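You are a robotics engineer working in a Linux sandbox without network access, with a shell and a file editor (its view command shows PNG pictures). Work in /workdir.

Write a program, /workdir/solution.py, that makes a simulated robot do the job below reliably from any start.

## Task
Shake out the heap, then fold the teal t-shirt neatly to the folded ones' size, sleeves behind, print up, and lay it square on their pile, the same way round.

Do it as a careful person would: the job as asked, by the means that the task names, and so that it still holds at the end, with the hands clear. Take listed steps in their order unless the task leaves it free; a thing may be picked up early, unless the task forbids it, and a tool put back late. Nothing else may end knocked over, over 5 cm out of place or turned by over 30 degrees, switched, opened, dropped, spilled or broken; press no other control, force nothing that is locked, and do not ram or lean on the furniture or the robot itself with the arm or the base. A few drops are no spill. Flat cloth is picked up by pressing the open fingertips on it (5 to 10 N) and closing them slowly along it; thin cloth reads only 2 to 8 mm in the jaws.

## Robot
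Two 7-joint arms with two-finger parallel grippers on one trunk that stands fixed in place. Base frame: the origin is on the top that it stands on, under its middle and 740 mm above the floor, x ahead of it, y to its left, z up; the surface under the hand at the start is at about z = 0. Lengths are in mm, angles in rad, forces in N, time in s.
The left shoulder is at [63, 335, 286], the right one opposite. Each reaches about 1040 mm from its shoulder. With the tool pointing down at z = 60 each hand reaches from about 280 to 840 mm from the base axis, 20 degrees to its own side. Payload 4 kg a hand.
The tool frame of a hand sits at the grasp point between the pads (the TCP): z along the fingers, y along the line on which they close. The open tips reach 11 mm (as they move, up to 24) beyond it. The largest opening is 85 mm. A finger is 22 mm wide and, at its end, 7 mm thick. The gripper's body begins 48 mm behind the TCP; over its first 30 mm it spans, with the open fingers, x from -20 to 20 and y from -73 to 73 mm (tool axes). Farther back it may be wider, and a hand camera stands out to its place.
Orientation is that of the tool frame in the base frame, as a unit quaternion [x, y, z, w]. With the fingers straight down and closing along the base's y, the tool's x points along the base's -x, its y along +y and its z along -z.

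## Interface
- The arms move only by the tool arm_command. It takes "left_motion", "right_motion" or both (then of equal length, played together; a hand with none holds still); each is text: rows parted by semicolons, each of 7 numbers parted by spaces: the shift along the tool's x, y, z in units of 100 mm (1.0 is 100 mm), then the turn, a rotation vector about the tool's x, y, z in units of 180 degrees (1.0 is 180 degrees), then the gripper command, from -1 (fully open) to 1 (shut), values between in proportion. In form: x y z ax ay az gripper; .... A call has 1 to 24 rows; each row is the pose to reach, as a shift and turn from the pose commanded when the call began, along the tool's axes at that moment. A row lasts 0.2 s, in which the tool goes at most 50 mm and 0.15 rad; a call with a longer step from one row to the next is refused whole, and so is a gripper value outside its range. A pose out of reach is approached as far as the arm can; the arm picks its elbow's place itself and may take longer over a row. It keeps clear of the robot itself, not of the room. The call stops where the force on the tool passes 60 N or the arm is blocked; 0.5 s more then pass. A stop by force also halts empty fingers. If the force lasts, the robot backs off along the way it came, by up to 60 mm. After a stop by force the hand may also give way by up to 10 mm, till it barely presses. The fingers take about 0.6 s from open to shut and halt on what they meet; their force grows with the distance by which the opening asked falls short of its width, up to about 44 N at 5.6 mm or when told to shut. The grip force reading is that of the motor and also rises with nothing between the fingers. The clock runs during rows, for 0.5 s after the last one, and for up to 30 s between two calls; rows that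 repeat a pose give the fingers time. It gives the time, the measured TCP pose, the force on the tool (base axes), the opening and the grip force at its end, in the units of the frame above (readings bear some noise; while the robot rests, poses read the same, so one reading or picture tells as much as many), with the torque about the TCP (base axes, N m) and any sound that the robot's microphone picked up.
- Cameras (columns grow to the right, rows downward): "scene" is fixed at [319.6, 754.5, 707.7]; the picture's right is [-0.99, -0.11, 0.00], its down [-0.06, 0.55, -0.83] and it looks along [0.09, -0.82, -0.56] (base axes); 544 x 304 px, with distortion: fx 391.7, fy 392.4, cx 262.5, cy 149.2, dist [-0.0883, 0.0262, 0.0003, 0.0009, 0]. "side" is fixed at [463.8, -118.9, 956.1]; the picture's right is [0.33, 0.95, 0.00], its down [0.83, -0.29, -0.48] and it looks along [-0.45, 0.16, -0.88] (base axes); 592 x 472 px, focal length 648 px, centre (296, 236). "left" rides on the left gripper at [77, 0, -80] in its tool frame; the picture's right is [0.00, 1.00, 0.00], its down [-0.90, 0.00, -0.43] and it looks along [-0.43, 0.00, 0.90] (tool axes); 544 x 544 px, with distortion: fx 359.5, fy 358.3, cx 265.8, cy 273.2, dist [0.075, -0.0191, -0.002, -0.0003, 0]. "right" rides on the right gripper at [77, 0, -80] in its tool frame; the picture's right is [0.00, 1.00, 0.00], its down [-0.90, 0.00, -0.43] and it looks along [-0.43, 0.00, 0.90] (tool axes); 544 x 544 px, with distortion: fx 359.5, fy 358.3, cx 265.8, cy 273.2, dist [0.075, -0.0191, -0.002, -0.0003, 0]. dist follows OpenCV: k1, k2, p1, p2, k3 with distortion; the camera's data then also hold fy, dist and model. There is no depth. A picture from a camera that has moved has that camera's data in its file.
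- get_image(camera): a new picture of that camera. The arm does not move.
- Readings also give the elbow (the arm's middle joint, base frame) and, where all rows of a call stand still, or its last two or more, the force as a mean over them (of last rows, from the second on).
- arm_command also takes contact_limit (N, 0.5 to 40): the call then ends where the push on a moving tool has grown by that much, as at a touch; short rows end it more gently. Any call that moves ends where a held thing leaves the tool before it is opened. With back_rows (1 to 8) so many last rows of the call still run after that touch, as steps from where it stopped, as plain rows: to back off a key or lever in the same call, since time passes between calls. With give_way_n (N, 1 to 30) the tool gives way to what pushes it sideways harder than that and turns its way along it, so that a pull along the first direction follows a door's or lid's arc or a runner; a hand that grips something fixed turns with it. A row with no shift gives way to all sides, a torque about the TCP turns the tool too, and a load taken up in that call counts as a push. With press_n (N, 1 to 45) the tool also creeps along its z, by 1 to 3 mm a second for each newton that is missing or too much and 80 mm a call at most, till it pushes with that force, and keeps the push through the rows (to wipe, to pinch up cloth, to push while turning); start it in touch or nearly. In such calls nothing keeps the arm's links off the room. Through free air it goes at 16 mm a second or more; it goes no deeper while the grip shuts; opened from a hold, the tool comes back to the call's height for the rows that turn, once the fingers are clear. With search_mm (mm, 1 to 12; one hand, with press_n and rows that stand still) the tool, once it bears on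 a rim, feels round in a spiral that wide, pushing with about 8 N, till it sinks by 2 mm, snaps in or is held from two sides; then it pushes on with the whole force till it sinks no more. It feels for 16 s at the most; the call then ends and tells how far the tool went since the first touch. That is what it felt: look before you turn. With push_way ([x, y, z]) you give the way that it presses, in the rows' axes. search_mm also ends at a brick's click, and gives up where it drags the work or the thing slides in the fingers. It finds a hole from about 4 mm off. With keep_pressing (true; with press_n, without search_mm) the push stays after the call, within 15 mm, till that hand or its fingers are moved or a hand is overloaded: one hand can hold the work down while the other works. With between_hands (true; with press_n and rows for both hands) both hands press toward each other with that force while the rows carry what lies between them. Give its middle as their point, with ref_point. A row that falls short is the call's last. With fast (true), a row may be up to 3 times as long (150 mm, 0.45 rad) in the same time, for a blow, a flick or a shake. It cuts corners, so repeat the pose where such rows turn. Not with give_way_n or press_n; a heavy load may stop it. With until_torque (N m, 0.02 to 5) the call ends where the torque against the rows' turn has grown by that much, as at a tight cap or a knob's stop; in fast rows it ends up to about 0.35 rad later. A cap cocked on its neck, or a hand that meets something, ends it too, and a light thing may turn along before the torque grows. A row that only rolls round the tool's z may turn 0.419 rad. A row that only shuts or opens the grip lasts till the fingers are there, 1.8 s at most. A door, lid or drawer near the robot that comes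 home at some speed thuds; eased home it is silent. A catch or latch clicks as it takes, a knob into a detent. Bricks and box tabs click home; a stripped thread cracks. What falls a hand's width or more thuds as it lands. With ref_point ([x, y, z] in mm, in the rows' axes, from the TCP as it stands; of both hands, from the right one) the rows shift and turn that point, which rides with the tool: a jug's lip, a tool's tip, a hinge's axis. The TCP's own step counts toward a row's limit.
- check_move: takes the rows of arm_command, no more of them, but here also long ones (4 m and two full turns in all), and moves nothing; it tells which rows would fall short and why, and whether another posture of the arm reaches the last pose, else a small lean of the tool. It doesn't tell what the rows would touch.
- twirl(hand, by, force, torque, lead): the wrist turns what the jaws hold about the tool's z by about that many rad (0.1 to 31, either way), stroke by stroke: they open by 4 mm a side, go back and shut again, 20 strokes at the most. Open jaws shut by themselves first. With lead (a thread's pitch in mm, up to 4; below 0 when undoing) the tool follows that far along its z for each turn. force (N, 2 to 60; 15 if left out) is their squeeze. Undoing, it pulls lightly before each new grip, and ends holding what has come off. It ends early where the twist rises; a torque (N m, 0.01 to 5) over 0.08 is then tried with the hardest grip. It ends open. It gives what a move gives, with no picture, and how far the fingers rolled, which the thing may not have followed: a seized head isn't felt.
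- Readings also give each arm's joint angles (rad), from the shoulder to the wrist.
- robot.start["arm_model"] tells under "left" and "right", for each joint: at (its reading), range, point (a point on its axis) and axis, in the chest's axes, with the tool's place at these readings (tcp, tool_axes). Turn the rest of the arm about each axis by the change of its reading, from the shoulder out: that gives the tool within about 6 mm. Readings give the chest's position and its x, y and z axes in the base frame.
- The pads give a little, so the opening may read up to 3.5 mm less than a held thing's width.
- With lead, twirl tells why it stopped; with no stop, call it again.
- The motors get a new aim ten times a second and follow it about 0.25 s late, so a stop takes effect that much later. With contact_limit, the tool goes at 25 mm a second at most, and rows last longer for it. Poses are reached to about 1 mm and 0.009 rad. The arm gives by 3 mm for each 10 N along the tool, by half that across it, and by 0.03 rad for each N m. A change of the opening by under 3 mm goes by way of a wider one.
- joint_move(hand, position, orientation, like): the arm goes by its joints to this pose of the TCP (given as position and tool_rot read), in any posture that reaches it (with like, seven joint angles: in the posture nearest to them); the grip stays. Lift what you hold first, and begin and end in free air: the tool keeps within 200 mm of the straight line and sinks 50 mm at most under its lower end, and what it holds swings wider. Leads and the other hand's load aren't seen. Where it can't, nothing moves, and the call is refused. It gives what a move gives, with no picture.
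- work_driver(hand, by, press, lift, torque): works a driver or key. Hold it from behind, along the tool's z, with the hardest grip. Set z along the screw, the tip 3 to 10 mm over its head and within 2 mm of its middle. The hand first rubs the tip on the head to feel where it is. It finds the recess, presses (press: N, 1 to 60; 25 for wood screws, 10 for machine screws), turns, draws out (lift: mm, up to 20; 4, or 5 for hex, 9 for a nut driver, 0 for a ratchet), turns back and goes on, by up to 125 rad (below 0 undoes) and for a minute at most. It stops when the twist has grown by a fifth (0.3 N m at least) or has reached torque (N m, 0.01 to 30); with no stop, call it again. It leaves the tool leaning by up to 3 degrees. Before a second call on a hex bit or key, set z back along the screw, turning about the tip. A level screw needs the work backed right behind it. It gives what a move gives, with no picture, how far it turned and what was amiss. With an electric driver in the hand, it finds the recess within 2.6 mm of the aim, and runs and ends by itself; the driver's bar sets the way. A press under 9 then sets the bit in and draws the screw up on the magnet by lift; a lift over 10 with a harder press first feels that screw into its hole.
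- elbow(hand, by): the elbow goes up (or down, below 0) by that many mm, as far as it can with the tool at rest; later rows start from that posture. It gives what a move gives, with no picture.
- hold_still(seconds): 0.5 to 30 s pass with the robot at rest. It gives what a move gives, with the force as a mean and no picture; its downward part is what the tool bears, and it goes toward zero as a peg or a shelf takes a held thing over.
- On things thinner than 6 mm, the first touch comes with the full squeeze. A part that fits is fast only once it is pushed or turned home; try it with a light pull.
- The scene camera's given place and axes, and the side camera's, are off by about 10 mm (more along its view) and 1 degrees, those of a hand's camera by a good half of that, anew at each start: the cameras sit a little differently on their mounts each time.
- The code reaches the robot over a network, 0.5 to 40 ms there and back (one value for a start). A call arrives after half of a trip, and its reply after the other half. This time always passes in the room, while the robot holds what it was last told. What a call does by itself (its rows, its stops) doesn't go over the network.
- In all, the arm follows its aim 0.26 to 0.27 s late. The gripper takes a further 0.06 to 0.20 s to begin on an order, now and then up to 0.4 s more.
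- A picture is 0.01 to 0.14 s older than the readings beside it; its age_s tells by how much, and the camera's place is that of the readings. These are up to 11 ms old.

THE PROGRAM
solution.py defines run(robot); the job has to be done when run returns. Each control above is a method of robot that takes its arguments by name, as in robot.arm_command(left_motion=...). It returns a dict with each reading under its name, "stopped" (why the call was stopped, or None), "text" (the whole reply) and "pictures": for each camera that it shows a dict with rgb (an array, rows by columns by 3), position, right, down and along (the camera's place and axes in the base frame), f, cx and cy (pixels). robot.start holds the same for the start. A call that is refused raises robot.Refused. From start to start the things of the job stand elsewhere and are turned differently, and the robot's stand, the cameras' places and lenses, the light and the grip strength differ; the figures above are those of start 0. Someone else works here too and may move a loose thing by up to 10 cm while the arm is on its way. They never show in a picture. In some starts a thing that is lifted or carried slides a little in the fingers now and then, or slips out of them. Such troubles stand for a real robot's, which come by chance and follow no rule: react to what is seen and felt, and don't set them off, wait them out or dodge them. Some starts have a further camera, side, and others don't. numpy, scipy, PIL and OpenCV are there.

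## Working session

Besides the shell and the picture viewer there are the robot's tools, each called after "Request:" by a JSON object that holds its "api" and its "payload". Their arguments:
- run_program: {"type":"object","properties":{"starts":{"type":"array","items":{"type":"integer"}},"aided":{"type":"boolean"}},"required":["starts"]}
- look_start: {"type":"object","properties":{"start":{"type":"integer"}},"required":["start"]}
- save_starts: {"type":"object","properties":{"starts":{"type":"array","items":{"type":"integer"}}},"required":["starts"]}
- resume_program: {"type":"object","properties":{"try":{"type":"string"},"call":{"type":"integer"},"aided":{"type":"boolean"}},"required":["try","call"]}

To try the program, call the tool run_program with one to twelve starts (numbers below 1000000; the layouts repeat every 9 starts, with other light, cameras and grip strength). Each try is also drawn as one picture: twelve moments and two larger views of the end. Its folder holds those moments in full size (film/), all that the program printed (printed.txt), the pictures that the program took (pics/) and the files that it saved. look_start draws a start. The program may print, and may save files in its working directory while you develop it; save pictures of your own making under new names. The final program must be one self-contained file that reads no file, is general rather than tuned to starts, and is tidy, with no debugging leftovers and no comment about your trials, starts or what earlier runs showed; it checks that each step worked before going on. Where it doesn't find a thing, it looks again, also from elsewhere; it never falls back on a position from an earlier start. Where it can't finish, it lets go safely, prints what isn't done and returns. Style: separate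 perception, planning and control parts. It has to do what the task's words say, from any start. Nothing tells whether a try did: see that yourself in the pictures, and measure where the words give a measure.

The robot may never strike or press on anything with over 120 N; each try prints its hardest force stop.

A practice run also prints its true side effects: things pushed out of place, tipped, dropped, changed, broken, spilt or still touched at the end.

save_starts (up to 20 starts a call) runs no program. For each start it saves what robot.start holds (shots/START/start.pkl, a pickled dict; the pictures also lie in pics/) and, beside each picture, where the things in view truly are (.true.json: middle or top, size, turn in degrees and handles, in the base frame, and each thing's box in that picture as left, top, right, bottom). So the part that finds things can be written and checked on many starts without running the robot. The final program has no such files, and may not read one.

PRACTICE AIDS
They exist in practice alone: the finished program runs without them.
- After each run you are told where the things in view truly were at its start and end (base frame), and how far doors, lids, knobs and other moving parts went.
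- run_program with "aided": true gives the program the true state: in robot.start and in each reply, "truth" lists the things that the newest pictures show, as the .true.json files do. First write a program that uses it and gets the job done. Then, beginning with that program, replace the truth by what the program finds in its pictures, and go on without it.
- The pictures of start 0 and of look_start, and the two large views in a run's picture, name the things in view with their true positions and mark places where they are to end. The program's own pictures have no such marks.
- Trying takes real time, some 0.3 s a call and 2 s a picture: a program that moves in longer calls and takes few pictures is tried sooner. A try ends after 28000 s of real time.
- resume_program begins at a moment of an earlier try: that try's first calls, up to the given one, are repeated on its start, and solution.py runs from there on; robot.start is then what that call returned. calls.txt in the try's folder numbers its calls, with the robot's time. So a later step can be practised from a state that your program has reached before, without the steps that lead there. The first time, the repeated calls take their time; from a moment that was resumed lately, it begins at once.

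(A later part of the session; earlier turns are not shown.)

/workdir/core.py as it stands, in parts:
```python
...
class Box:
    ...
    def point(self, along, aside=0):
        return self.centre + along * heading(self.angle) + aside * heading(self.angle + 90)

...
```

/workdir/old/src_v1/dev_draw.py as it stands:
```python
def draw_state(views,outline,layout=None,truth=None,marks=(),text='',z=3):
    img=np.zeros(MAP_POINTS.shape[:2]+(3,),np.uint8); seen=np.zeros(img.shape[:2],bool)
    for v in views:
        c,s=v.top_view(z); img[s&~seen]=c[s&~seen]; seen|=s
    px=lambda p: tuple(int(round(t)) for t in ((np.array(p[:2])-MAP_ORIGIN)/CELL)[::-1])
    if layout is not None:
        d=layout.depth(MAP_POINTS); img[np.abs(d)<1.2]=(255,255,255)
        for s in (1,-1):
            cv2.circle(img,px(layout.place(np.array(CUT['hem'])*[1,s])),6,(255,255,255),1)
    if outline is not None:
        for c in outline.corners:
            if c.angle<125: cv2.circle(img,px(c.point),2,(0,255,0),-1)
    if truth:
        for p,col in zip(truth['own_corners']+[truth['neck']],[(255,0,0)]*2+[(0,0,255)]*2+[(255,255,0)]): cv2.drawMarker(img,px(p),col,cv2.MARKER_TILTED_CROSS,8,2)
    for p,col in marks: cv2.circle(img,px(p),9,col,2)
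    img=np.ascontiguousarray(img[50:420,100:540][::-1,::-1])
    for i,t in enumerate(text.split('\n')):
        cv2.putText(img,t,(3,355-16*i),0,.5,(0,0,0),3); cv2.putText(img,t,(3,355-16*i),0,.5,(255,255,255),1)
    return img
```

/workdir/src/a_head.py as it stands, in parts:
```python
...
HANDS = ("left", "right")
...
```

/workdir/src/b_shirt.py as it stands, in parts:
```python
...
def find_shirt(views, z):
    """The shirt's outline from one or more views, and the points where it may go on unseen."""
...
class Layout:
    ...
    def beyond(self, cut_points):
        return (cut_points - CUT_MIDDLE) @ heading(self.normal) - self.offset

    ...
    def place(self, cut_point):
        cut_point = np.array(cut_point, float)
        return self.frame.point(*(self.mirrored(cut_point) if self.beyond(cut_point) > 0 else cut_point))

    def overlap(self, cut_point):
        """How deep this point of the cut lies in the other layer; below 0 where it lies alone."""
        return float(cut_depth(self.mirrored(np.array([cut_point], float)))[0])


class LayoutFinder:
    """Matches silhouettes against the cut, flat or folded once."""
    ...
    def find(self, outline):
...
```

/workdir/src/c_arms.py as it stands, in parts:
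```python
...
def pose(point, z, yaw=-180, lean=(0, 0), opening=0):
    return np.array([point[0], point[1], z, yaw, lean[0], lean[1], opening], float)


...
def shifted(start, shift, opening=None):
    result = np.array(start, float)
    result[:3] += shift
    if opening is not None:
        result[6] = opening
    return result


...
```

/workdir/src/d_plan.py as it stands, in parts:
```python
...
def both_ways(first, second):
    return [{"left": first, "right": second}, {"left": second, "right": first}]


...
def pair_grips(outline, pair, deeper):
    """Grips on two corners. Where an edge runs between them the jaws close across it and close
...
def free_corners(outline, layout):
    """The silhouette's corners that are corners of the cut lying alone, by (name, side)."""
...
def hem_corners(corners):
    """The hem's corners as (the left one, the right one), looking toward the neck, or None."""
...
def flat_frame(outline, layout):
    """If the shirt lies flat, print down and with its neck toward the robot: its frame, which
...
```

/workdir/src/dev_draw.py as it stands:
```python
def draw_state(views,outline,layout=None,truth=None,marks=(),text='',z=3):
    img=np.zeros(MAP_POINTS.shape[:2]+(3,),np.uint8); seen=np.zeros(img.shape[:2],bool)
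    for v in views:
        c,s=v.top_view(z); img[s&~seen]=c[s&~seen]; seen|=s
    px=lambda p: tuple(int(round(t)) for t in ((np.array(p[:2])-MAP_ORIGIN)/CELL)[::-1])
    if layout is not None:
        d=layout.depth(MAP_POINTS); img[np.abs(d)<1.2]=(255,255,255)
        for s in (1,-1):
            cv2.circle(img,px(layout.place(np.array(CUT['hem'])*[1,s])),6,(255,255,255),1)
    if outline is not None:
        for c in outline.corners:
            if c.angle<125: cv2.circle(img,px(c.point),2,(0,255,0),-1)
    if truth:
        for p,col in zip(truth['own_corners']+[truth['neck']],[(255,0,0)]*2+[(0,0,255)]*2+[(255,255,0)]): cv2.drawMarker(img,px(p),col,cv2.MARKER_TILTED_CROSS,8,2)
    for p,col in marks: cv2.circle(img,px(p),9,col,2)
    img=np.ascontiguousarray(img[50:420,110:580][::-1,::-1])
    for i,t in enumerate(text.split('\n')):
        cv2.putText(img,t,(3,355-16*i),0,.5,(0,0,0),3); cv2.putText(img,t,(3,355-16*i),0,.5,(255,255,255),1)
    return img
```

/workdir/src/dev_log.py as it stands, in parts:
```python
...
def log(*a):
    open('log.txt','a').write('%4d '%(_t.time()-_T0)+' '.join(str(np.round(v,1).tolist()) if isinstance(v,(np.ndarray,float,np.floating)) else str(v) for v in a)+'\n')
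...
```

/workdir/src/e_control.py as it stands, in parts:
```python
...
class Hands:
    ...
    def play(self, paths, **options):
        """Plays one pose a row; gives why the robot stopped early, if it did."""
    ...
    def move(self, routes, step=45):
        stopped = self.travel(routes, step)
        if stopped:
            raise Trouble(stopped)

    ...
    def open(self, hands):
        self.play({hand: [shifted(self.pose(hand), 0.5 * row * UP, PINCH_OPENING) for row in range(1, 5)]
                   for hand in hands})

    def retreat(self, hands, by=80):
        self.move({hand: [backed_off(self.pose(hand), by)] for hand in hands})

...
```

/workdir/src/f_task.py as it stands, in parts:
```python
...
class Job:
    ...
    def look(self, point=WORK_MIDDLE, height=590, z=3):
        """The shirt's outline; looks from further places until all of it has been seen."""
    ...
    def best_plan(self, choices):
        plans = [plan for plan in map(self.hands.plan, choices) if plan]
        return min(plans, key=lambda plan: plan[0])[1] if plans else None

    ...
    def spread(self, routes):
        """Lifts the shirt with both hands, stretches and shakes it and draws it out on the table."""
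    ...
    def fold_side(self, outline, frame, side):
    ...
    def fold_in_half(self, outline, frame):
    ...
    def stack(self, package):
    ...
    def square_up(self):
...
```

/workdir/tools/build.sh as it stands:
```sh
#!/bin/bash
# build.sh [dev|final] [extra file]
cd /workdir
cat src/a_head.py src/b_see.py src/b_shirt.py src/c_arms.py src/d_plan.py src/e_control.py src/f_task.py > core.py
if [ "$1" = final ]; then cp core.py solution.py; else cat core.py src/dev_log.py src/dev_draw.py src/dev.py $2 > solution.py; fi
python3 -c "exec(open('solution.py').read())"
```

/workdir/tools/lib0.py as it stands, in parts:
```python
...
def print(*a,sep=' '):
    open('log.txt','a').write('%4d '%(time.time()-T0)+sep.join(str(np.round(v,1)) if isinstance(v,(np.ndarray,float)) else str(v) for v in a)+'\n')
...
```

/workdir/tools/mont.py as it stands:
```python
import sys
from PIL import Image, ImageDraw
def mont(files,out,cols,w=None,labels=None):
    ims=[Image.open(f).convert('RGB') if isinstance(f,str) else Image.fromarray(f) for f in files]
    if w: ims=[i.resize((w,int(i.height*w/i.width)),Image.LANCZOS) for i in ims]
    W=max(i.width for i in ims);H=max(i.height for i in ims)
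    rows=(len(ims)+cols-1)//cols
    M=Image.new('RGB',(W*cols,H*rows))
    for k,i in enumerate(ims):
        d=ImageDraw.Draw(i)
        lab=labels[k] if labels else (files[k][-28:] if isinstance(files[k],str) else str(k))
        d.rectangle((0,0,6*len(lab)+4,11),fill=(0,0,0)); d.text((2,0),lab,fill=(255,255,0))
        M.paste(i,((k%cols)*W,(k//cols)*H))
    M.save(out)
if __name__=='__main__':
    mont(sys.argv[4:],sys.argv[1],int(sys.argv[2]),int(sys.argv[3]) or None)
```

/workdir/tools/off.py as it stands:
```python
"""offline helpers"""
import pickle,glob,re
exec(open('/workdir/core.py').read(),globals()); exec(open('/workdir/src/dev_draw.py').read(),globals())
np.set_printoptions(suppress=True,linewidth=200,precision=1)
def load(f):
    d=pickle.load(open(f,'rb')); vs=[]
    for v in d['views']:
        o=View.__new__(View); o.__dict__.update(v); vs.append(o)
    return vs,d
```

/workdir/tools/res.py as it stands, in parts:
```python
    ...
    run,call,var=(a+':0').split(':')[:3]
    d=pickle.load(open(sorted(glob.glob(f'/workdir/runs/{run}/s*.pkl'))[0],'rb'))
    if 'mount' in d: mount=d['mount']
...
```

View /workdir/view/a.png

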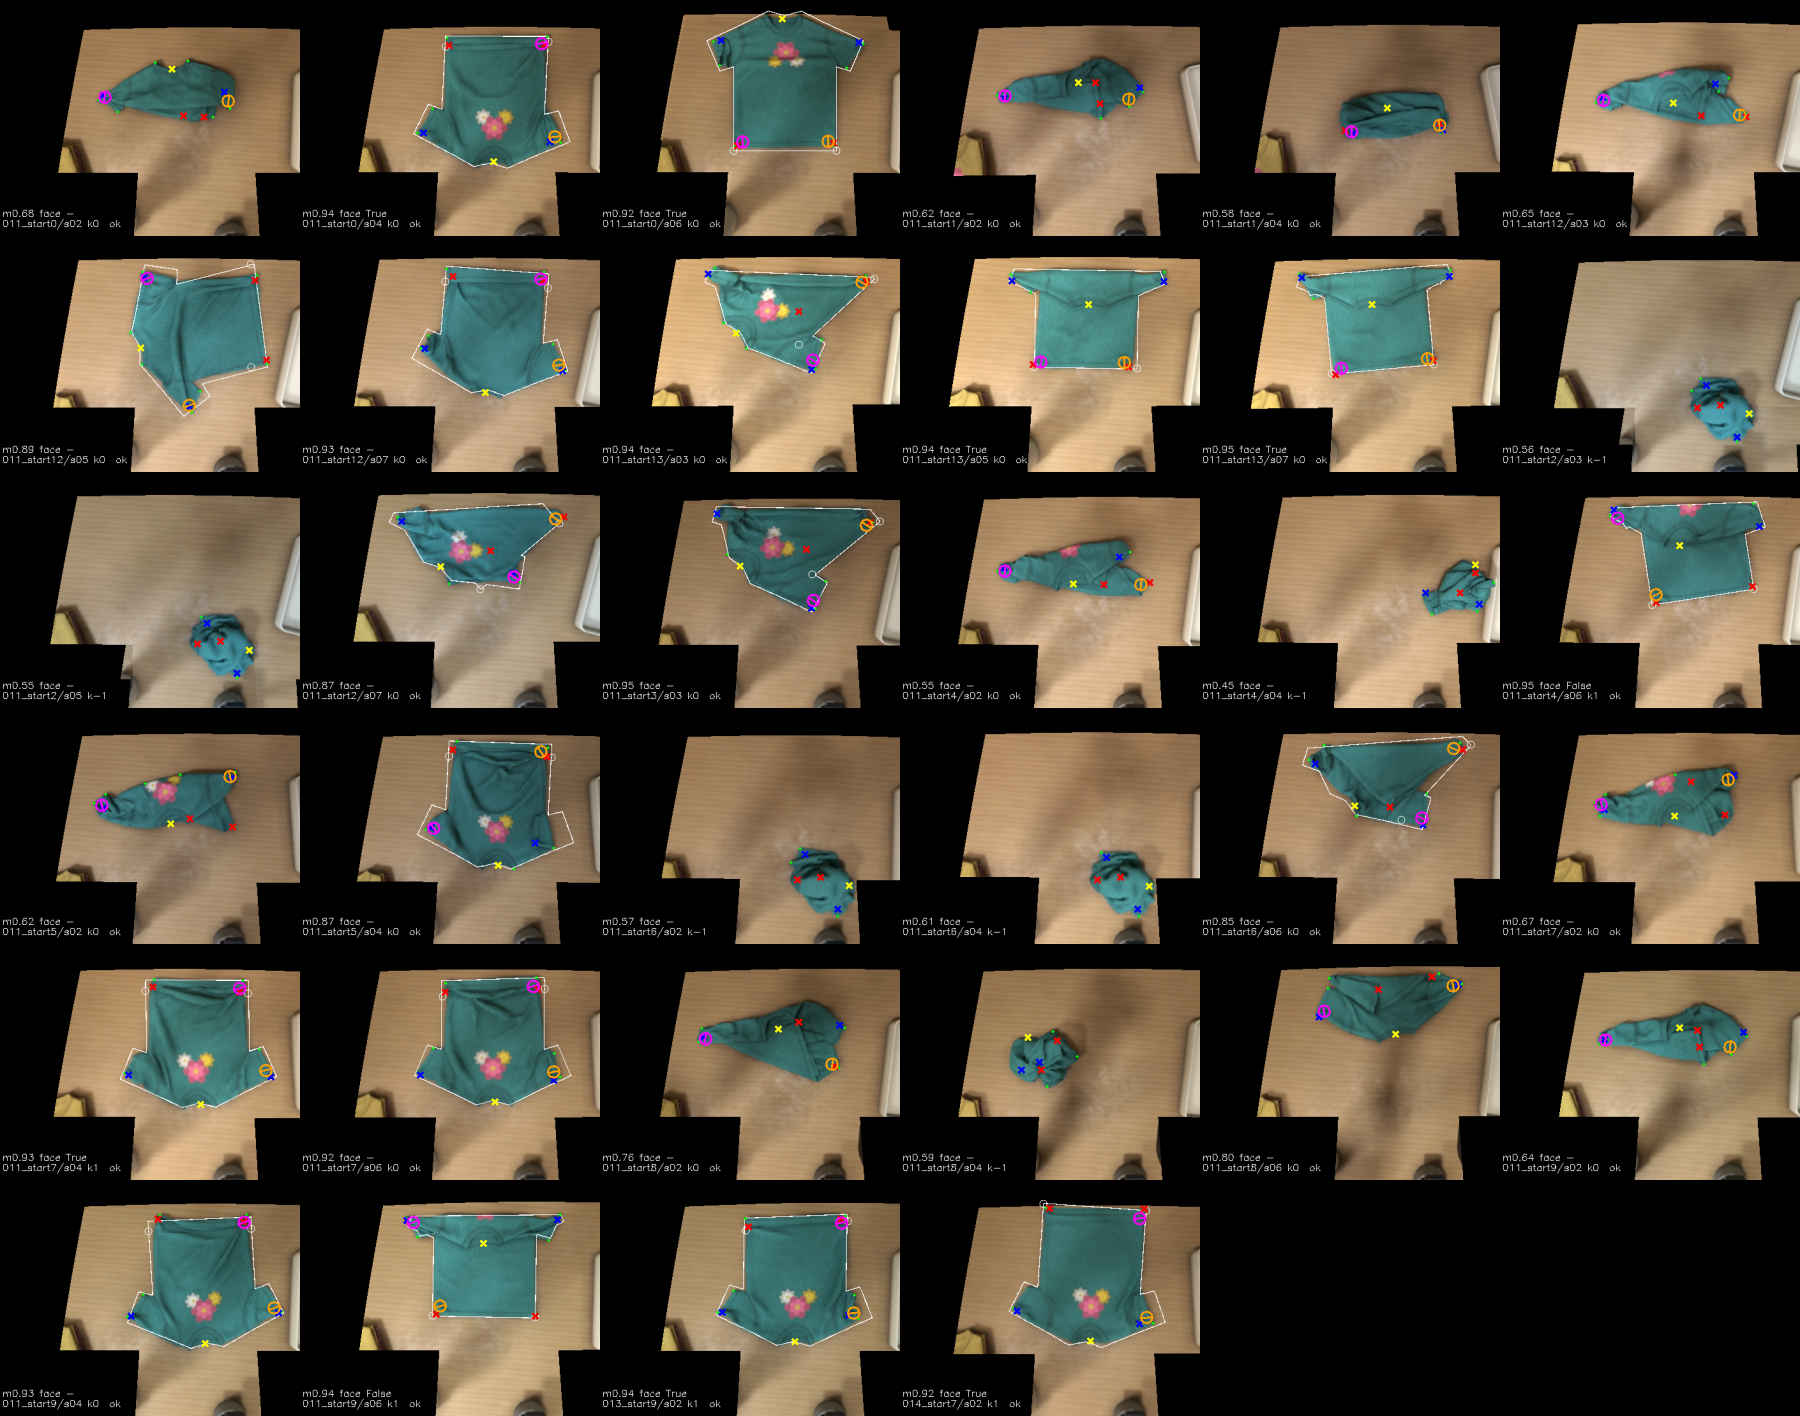

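```bash
cd /workdir; cat > /tmp/t2.py <<'E'
exec(open('/workdir/tools/off.py').read())
F=LayoutFinder()
for f in ['011_start12/s05','011_start13/s04','011_start12/s07','011_start5/s04']:
    vs,d=load('/workdir/runs/'+f+'.pkl'); o,u=find_shirt(vs,3); L=F.find(o)
    print(f,L.match,L.normal,L.offset,[(c.point.round().tolist(),round(c.angle)) for c in o.corners])
    for s in (1,-1):
        p=np.array([0,161.*s]); print('  ',L.place(p),L.frame.point(*p),L.beyond(p),L.overlap(p))
    print(list(free_corners(o,L)))
E
python3 /tmp/t2.py
cat > exp/fold1.py <<'E'
def exp(job,robot,var):
    H=job.hands
    o=job.look(); L=job.finder.find(o); hem=hem_corners(free_corners(o,L))
    job.spread(job.best_plan(map(lift_options,both_ways(*pair_grips(o,hem,0)))))
    o=job.look(); L=job.finder.find(o); o.flower=None
    frame=flat_frame(o,L)
    if not frame: return
    for side in (-1,1): o=job.fold_side(o,frame,side)
    job.stack(job.fold_in_half(o,frame)); job.square_up()
E
python3 tools/res.py exp/fold1.py 011_start9:34:a 011_start7:34:b
```

```text
011_start12/s05 0.8909479686386315 172.95253445474862 186.7158151547235 [([186.0, 118.0], 86), ([251.0, 92.0], 120), ([339.0, -119.0], 90), ([615.0, -87.0], 97), ([625.0, 273.0], 80), ([436.0, 310.0], 124), ([336.0, 274.0], 124)]
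   [328.1 -67.3] [ 341.4 -169.2] 51.375392633235435 12.606654167175293
   [650.1 -65.3] [653.1 -88.8] 11.868711425484832 -2.912381410598755
[('hem', -1), ('sleeve', 1), ('sleeve', -1), ('cuff', 1)]
011_start13/s04 0.8524344569288389 114.29825153624454 129.48011502540513 [([200.0, 90.0], 111), ([275.0, 38.0], 120), ([404.0, -160.0], 104), ([646.0, -82.0], 97), ([622.0, 137.0], 113), ([646.0, 220.0], 85), ([427.0, 261.0], 125), ([353.0, 236.0], 121)]
   [510.1 -68. ] [ 348.1 -210.2] 107.78487431240833 89.70404815673828
   [ 656.1 -116.3] [ 656.1 -116.3] -185.69102428974074 -155.26119995117188
[('hem', -1), ('sleeve', -1), ('cuff', -1)]
011_start12/s07 0.9251297257227576 180.44843168501015 173.76757116601732 [([318.0, -112.0], 102), ([400.0, -73.0], 114), ([625.0, -47.0], 83), ([636.0, 260.0], 83), ([426.0, 315.0], 120), ([386.0, 340.0], 89), ([232.0, 94.0], 128)]
   [575.6 -57.9] [665.3 -64.6] 44.96561948418241 -0.7038494944572449
   [597.  263.4] [691.7 256.4] 47.48576197343107 0.7432974576950073
[('hem', 1), ('sleeve', 1), ('sleeve', -1), ('cuff', 1), ('cuff', -1)]
011_start5/s04 0.8733431516936672 181.11939482009254 176.6017838827339 [([234.0, 48.0], 124), ([301.0, -76.0], 111), ([613.0, -58.0], 110), ([635.0, 227.0], 110), ([359.0, 324.0], 103), ([236.0, 151.0], 132)]
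   [584.9 -69.6] [665.3 -72.2] 40.210953470752855 -1.571112871170044
   [588.9 252.3] [681.8 249.4] 46.50150759702316 1.8168959617614746
[('hem', 1), ('sleeve', -1)]
[(88.2, 'a'), (86.0, 'b')]
```

Request:
{"api": "resume_program", "payload": {"try": "011_start7", "call": 34, "aided": true}}

```text
start 7: the program ran to its end; ended at 132 s after 17 calls; force stops 0; side effects: none; picture: runs/015_start7/film.png
truly, at the start (base frame, mm): teal t-shirt middle [186.0, 28.0, 32.0], its own corners (two of the hem, then the upper outer ends) [[190.0, -51.0, 1.0], [181.0, 21.0, 1.0], [284.0, 77.0, 1.0], [109.0, -27.0, 1.0]], the middle of its top edge [208.0, 112.0, 5.0], 20% lying open; shirt basket middle [374.0, -313.0, 25.0], turned -177.0 degrees; folded yellow t-shirt middle [159.0, 522.0, 31.0], turned -83.0 degrees
truly, at the end (base frame, mm): teal t-shirt middle [395.0, 127.0, 6.0], its own corners (two of the hem, then the upper outer ends) [[621.0, -31.0, 10.0], [572.0, 266.0, 19.0], [291.0, 332.0, 1.0], [352.0, -40.0, 1.0]], the middle of its top edge [198.0, 118.0, 2.0], 89% lying open; shirt basket middle [374.0, -313.0, 25.0], turned -177.0 degrees
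```

```bash
cd /workdir; r=$(ls -d runs/* | tail -1); echo $r; cut -c1-220 $r/log.txt; python3 tools/mont.py view/a.png 4 440 $r/s*.jpg
```

```text
runs/015_start7
   1 RESUME 86.0 b
   5   posture right [183.9, -286.6, 683.2] [175.0, -255.2, 684.7] 
   7 LOOK 1 t90 cov 0.72 m 0.96 fl 676 v 1 top 26.0
 108  pinch 13s ('l', [370, 285, 27, -99, 0, 0], 2.5, 4.8) ('r', [322, 22, 26, -99, 0, 0], 2.5, 7.3)
 201   stretch 263 -> 298 [2.0, 2.5]
 288   open ('l', [587, 271, 33, -90, 0, 0], 2.0) ('r', [588, -29, 34, -89, 0, 0], 2.5)
 322   posture right [147.9, -172.8, 669.1] [173.0, -248.0, 684.0] 
 324 LOOK 2 t132 cov 0.89 m 0.94 fl 3656 v 1 top 29.0
 324   box [504.0, 127.0] 180.0 238.0 311.5
 324 END 132.1 {'name': 'teal t-shirt', 'centre': [395.0, 127.0, 6.0], 'corners': [[293.0, 346.0, 10.0], [184.0, 66.0, 2.0], [621.0, -31.0, 10.0], [587.0, 282.0, 11.0]], 'top_z': 29.0, 'own_corners': [[621.0, -31.0, 10.0
```

View /workdir/view/a.png

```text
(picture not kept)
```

```bash
cd /workdir; tail -9 runs/013_start9/calls.txt; tail -9 runs/015_start7/calls.txt
cat > exp/rel1.py <<'E'
def exp(job,robot,var):
    H=job.hands; log(H.pose('left'),H.pose('right'))
    p={h:H.pose(h) for h in HANDS}
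    H.play({h:[shifted(p[h],(0.3*k,0,0),9) for k in range(3)]+[shifted(p[h],(8*k,0,2*k),9) for k in range(1,6)] for h in HANDS})
    robot.get_image(camera='scene')
    H.retreat(HANDS); job.look()
E
python3 tools/res.py exp/rel1.py 013_start9:47:a 015_start7:43:b
```

```text
43 106.5 s arm_command
44 108.2 s arm_command
45 108.2 s get_image
46 112.6 s arm_command
47 112.6 s get_image
48 114.0 s arm_command
49 115.0 s arm_command
50 117.6 s arm_command
51 117.7 s get_image
43 113.7 s arm_command
44 117.2 s arm_command
45 122.4 s arm_command
46 124.1 s arm_command
47 125.3 s arm_command
48 126.2 s arm_command
49 128.9 s arm_command
50 132.1 s joint_move
51 132.1 s get_image
[(112.6, 'a'), (113.7, 'b')]
```

```bash
cd /workdir; python3 tools/res.py exp/rel1.py 013_start9:47:a 015_start7:45:b
```

```text
[(112.6, 'a'), (122.4, 'b')]
```

Request:
{"api": "resume_program", "payload": {"try": "013_start9", "call": 47, "aided": true}}

```text
start 9: the program ran to its end; ended at 126 s after 6 calls; force stops 0; side effects: none; picture: runs/016_start9/film.png
truly, at the start (base frame, mm): teal t-shirt middle [204.0, 22.0, 32.0], its own corners (two of the hem, then the upper outer ends) [[200.0, 101.0, 1.0], [209.0, 29.0, 1.0], [106.0, -27.0, 1.0], [281.0, 77.0, 1.0]], the middle of its top edge [182.0, -62.0, 5.0], 20% lying open; shirt basket middle [361.0, -305.0, 25.0], turned 178.0 degrees
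truly, at the end (base frame, mm): teal t-shirt middle [427.0, 106.0, 4.0], its own corners (two of the hem, then the upper outer ends) [[642.0, -46.0, 16.0], [622.0, 244.0, 22.0], [324.0, 335.0, 10.0], [316.0, -59.0, 35.0]], the middle of its top edge [232.0, 109.0, 2.0], 93% lying open; shirt basket middle [361.0, -305.0, 25.0], turned 178.0 degrees
```

Request:
{"api": "resume_program", "payload": {"try": "015_start7", "call": 45, "aided": true}}

```text
start 7: the program ran to its end; ended at 131 s after 6 calls; force stops 0; side effects: none; picture: runs/017_start7/film.png
truly, at the start (base frame, mm): teal t-shirt middle [186.0, 28.0, 32.0], its own corners (two of the hem, then the upper outer ends) [[190.0, -51.0, 1.0], [181.0, 21.0, 1.0], [284.0, 77.0, 1.0], [109.0, -27.0, 1.0]], the middle of its top edge [208.0, 112.0, 5.0], 20% lying open; shirt basket middle [374.0, -313.0, 25.0], turned -177.0 degrees; folded yellow t-shirt middle [159.0, 522.0, 31.0], turned -83.0 degrees
truly, at the end (base frame, mm): teal t-shirt middle [424.0, 106.0, 6.0], its own corners (two of the hem, then the upper outer ends) [[650.0, -55.0, 6.0], [605.0, 234.0, 19.0], [303.0, 332.0, 10.0], [391.0, -54.0, 1.0]], the middle of its top edge [229.0, 93.0, 2.0], 86% lying open; shirt basket middle [374.0, -313.0, 25.0], turned -177.0 degrees
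```

```bash
cd /workdir; for r in $(ls -d runs/* | tail -2); do echo $r; cut -c1-200 $r/log.txt; done; python3 tools/mont.py view/a.png 2 544 $(for r in $(ls -d runs/* | tail -2); do ls $r/pics/*left.png | tail -1; done)
```

```text
runs/016_start9
 215 RESUME 112.6 a
 215 [617.6, 251.0, 32.3, -269.9, 0.1, -0.1, 0.0] [616.4, -41.1, 32.5, -269.8, -0.1, 0.1, 0.0]
 298   posture right [198.6, -319.6, 680.7] [174.1, -248.1, 681.3] 
 302 LOOK 1 t126 cov 0.94 m 0.94 fl 3460 v 1 top 35.0
 302 END 126.2 {'name': 'teal t-shirt', 'centre': [427.0, 106.0, 4.0], 'corners': [[321.0, 348.0, 10.0], [305.0, -88.0, 3.0], [652.0, -48.0, 15.0], [632.0, 259.0, 7.0]], 'top_z': 35.0, 'own_corners': 
runs/017_start7
 323 RESUME 122.4 b
 323 [587.6, 270.9, 32.7, -89.5, 0.2, 0.1, 0.0] [587.6, -28.9, 33.9, -89.4, -0.1, 0.1, 0.0]
 382   posture right [148.9, -173.0, 665.6] [170.6, -251.1, 683.9] 
 384 LOOK 1 t131 cov 0.87 m 0.93 fl 3632 v 1 top 27.0
 384 END 130.9 {'name': 'teal t-shirt', 'centre': [424.0, 106.0, 6.0], 'corners': [[218.0, 41.0, 2.0], [650.0, -55.0, 6.0], [620.0, 249.0, 7.0], [311.0, 339.0, 12.0]], 'top_z': 27.0, 'own_corners': [[
```

View /workdir/view/a.png

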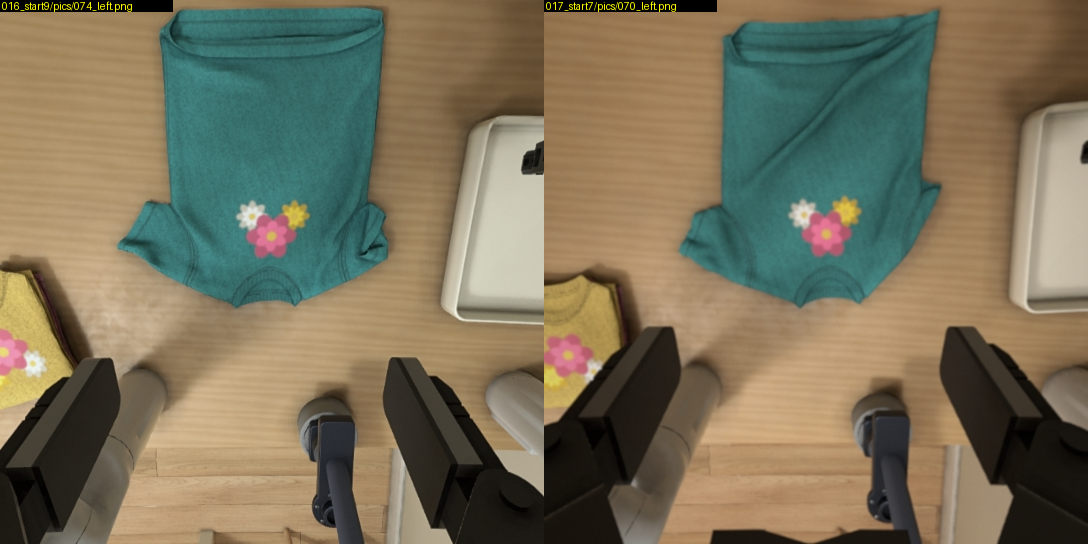

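```bash
cd /workdir
cat > exp/rel2.py <<'E'
def exp(job,robot,var):
    H=job.hands
    p={h:H.pose(h) for h in HANDS}
    H.play({h:[shifted(p[h],(0.3*k,0,0),46) for k in range(5)] for h in HANDS})
    robot.get_image(camera='scene')
    x0=p['left'][0]
    def at(h,dx,z,lean=0): return pose((x0+dx,p[h][1]),z,p[h][3],(lean,0),46)
    H.move({h:[at(h,-4,27),at(h,25,27),at(h,50,36)] for h in HANDS},12); log(H.reading['left_wrist_force'],H.reading['right_wrist_force'])
    robot.get_image(camera='scene')
    H.retreat(HANDS); job.look()
E
python3 tools/res.py exp/rel2.py 013_start9:47:a 015_start7:45:b
```

```text
[(112.6, 'a'), (122.4, 'b')]
```

Request:
{"api": "resume_program", "payload": {"try": "013_start9", "call": 47, "aided": true}}

```text
start 9: the program ran to its end; ended at 124 s after 8 calls; force stops 0; side effects: none; picture: runs/018_start9/film.png
truly, at the start (base frame, mm): teal t-shirt middle [204.0, 22.0, 32.0], its own corners (two of the hem, then the upper outer ends) [[200.0, 101.0, 1.0], [209.0, 29.0, 1.0], [106.0, -27.0, 1.0], [281.0, 77.0, 1.0]], the middle of its top edge [182.0, -62.0, 5.0], 20% lying open; shirt basket middle [361.0, -305.0, 25.0], turned 178.0 degrees
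truly, at the end (base frame, mm): teal t-shirt middle [424.0, 107.0, 4.0], its own corners (two of the hem, then the upper outer ends) [[649.0, -41.0, 11.0], [611.0, 247.0, 21.0], [324.0, 335.0, 10.0], [315.0, -59.0, 35.0]], the middle of its top edge [231.0, 109.0, 2.0], 92% lying open; shirt basket middle [361.0, -305.0, 25.0], turned 178.0 degrees
```

Request:
{"api": "resume_program", "payload": {"try": "015_start7", "call": 45, "aided": true}}

```text
start 7: the program ran to its end; ended at 132 s after 8 calls; force stops 0; side effects: none; picture: runs/019_start7/film.png
truly, at the start (base frame, mm): teal t-shirt middle [186.0, 28.0, 32.0], its own corners (two of the hem, then the upper outer ends) [[190.0, -51.0, 1.0], [181.0, 21.0, 1.0], [284.0, 77.0, 1.0], [109.0, -27.0, 1.0]], the middle of its top edge [208.0, 112.0, 5.0], 20% lying open; shirt basket middle [374.0, -313.0, 25.0], turned -177.0 degrees; folded yellow t-shirt middle [159.0, 522.0, 31.0], turned -83.0 degrees
truly, at the end (base frame, mm): teal t-shirt middle [397.0, 127.0, 6.0], its own corners (two of the hem, then the upper outer ends) [[623.0, -28.0, 15.0], [593.0, 267.0, 23.0], [291.0, 332.0, 1.0], [354.0, -40.0, 1.0]], the middle of its top edge [199.0, 117.0, 2.0], 89% lying open; shirt basket middle [374.0, -313.0, 25.0], turned -177.0 degrees
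```

```bash
cd /workdir; for r in $(ls -d runs/* | tail -2); do echo $r; cut -c1-200 $r/log.txt; done; python3 tools/mont.py view/a.png 3 500 $(for r in $(ls -d runs/* | tail -2); do ls $r/pics/*.png | tail -3; done)
```

```text
runs/018_start9
   1 RESUME 112.6 a
  25 [0.7, 0.6, 0.4] [0.7, 0.3, 0.4]
  38   posture right [206.2, -321.0, 682.4] [169.7, -252.7, 684.2] 
  41 LOOK 1 t124 cov 0.93 m 0.94 fl 3420 v 1 top 35.0
  41 END 123.6 {'name': 'teal t-shirt', 'centre': [424.0, 107.0, 4.0], 'corners': [[321.0, 348.0, 11.0], [303.0, -88.0, 3.0], [655.0, -43.0, 4.0], [624.0, 262.0, 8.0]], 'top_z': 35.0, 'own_corners': [
runs/019_start7
  30 RESUME 122.4 b
  50 [0.1, -0.8, -0.8] [0.2, 0.8, -0.1]
  59   posture right [150.4, -171.2, 667.7] [173.6, -246.2, 681.5] 
  61 LOOK 1 t132 cov 0.89 m 0.94 fl 3652 v 1 top 29.0
  61 END 132.3 {'name': 'teal t-shirt', 'centre': [397.0, 127.0, 6.0], 'corners': [[186.0, 65.0, 2.0], [623.0, -28.0, 15.0], [599.0, 273.0, 7.0], [293.0, 346.0, 10.0]], 'top_z': 29.0, 'own_corners': [
```

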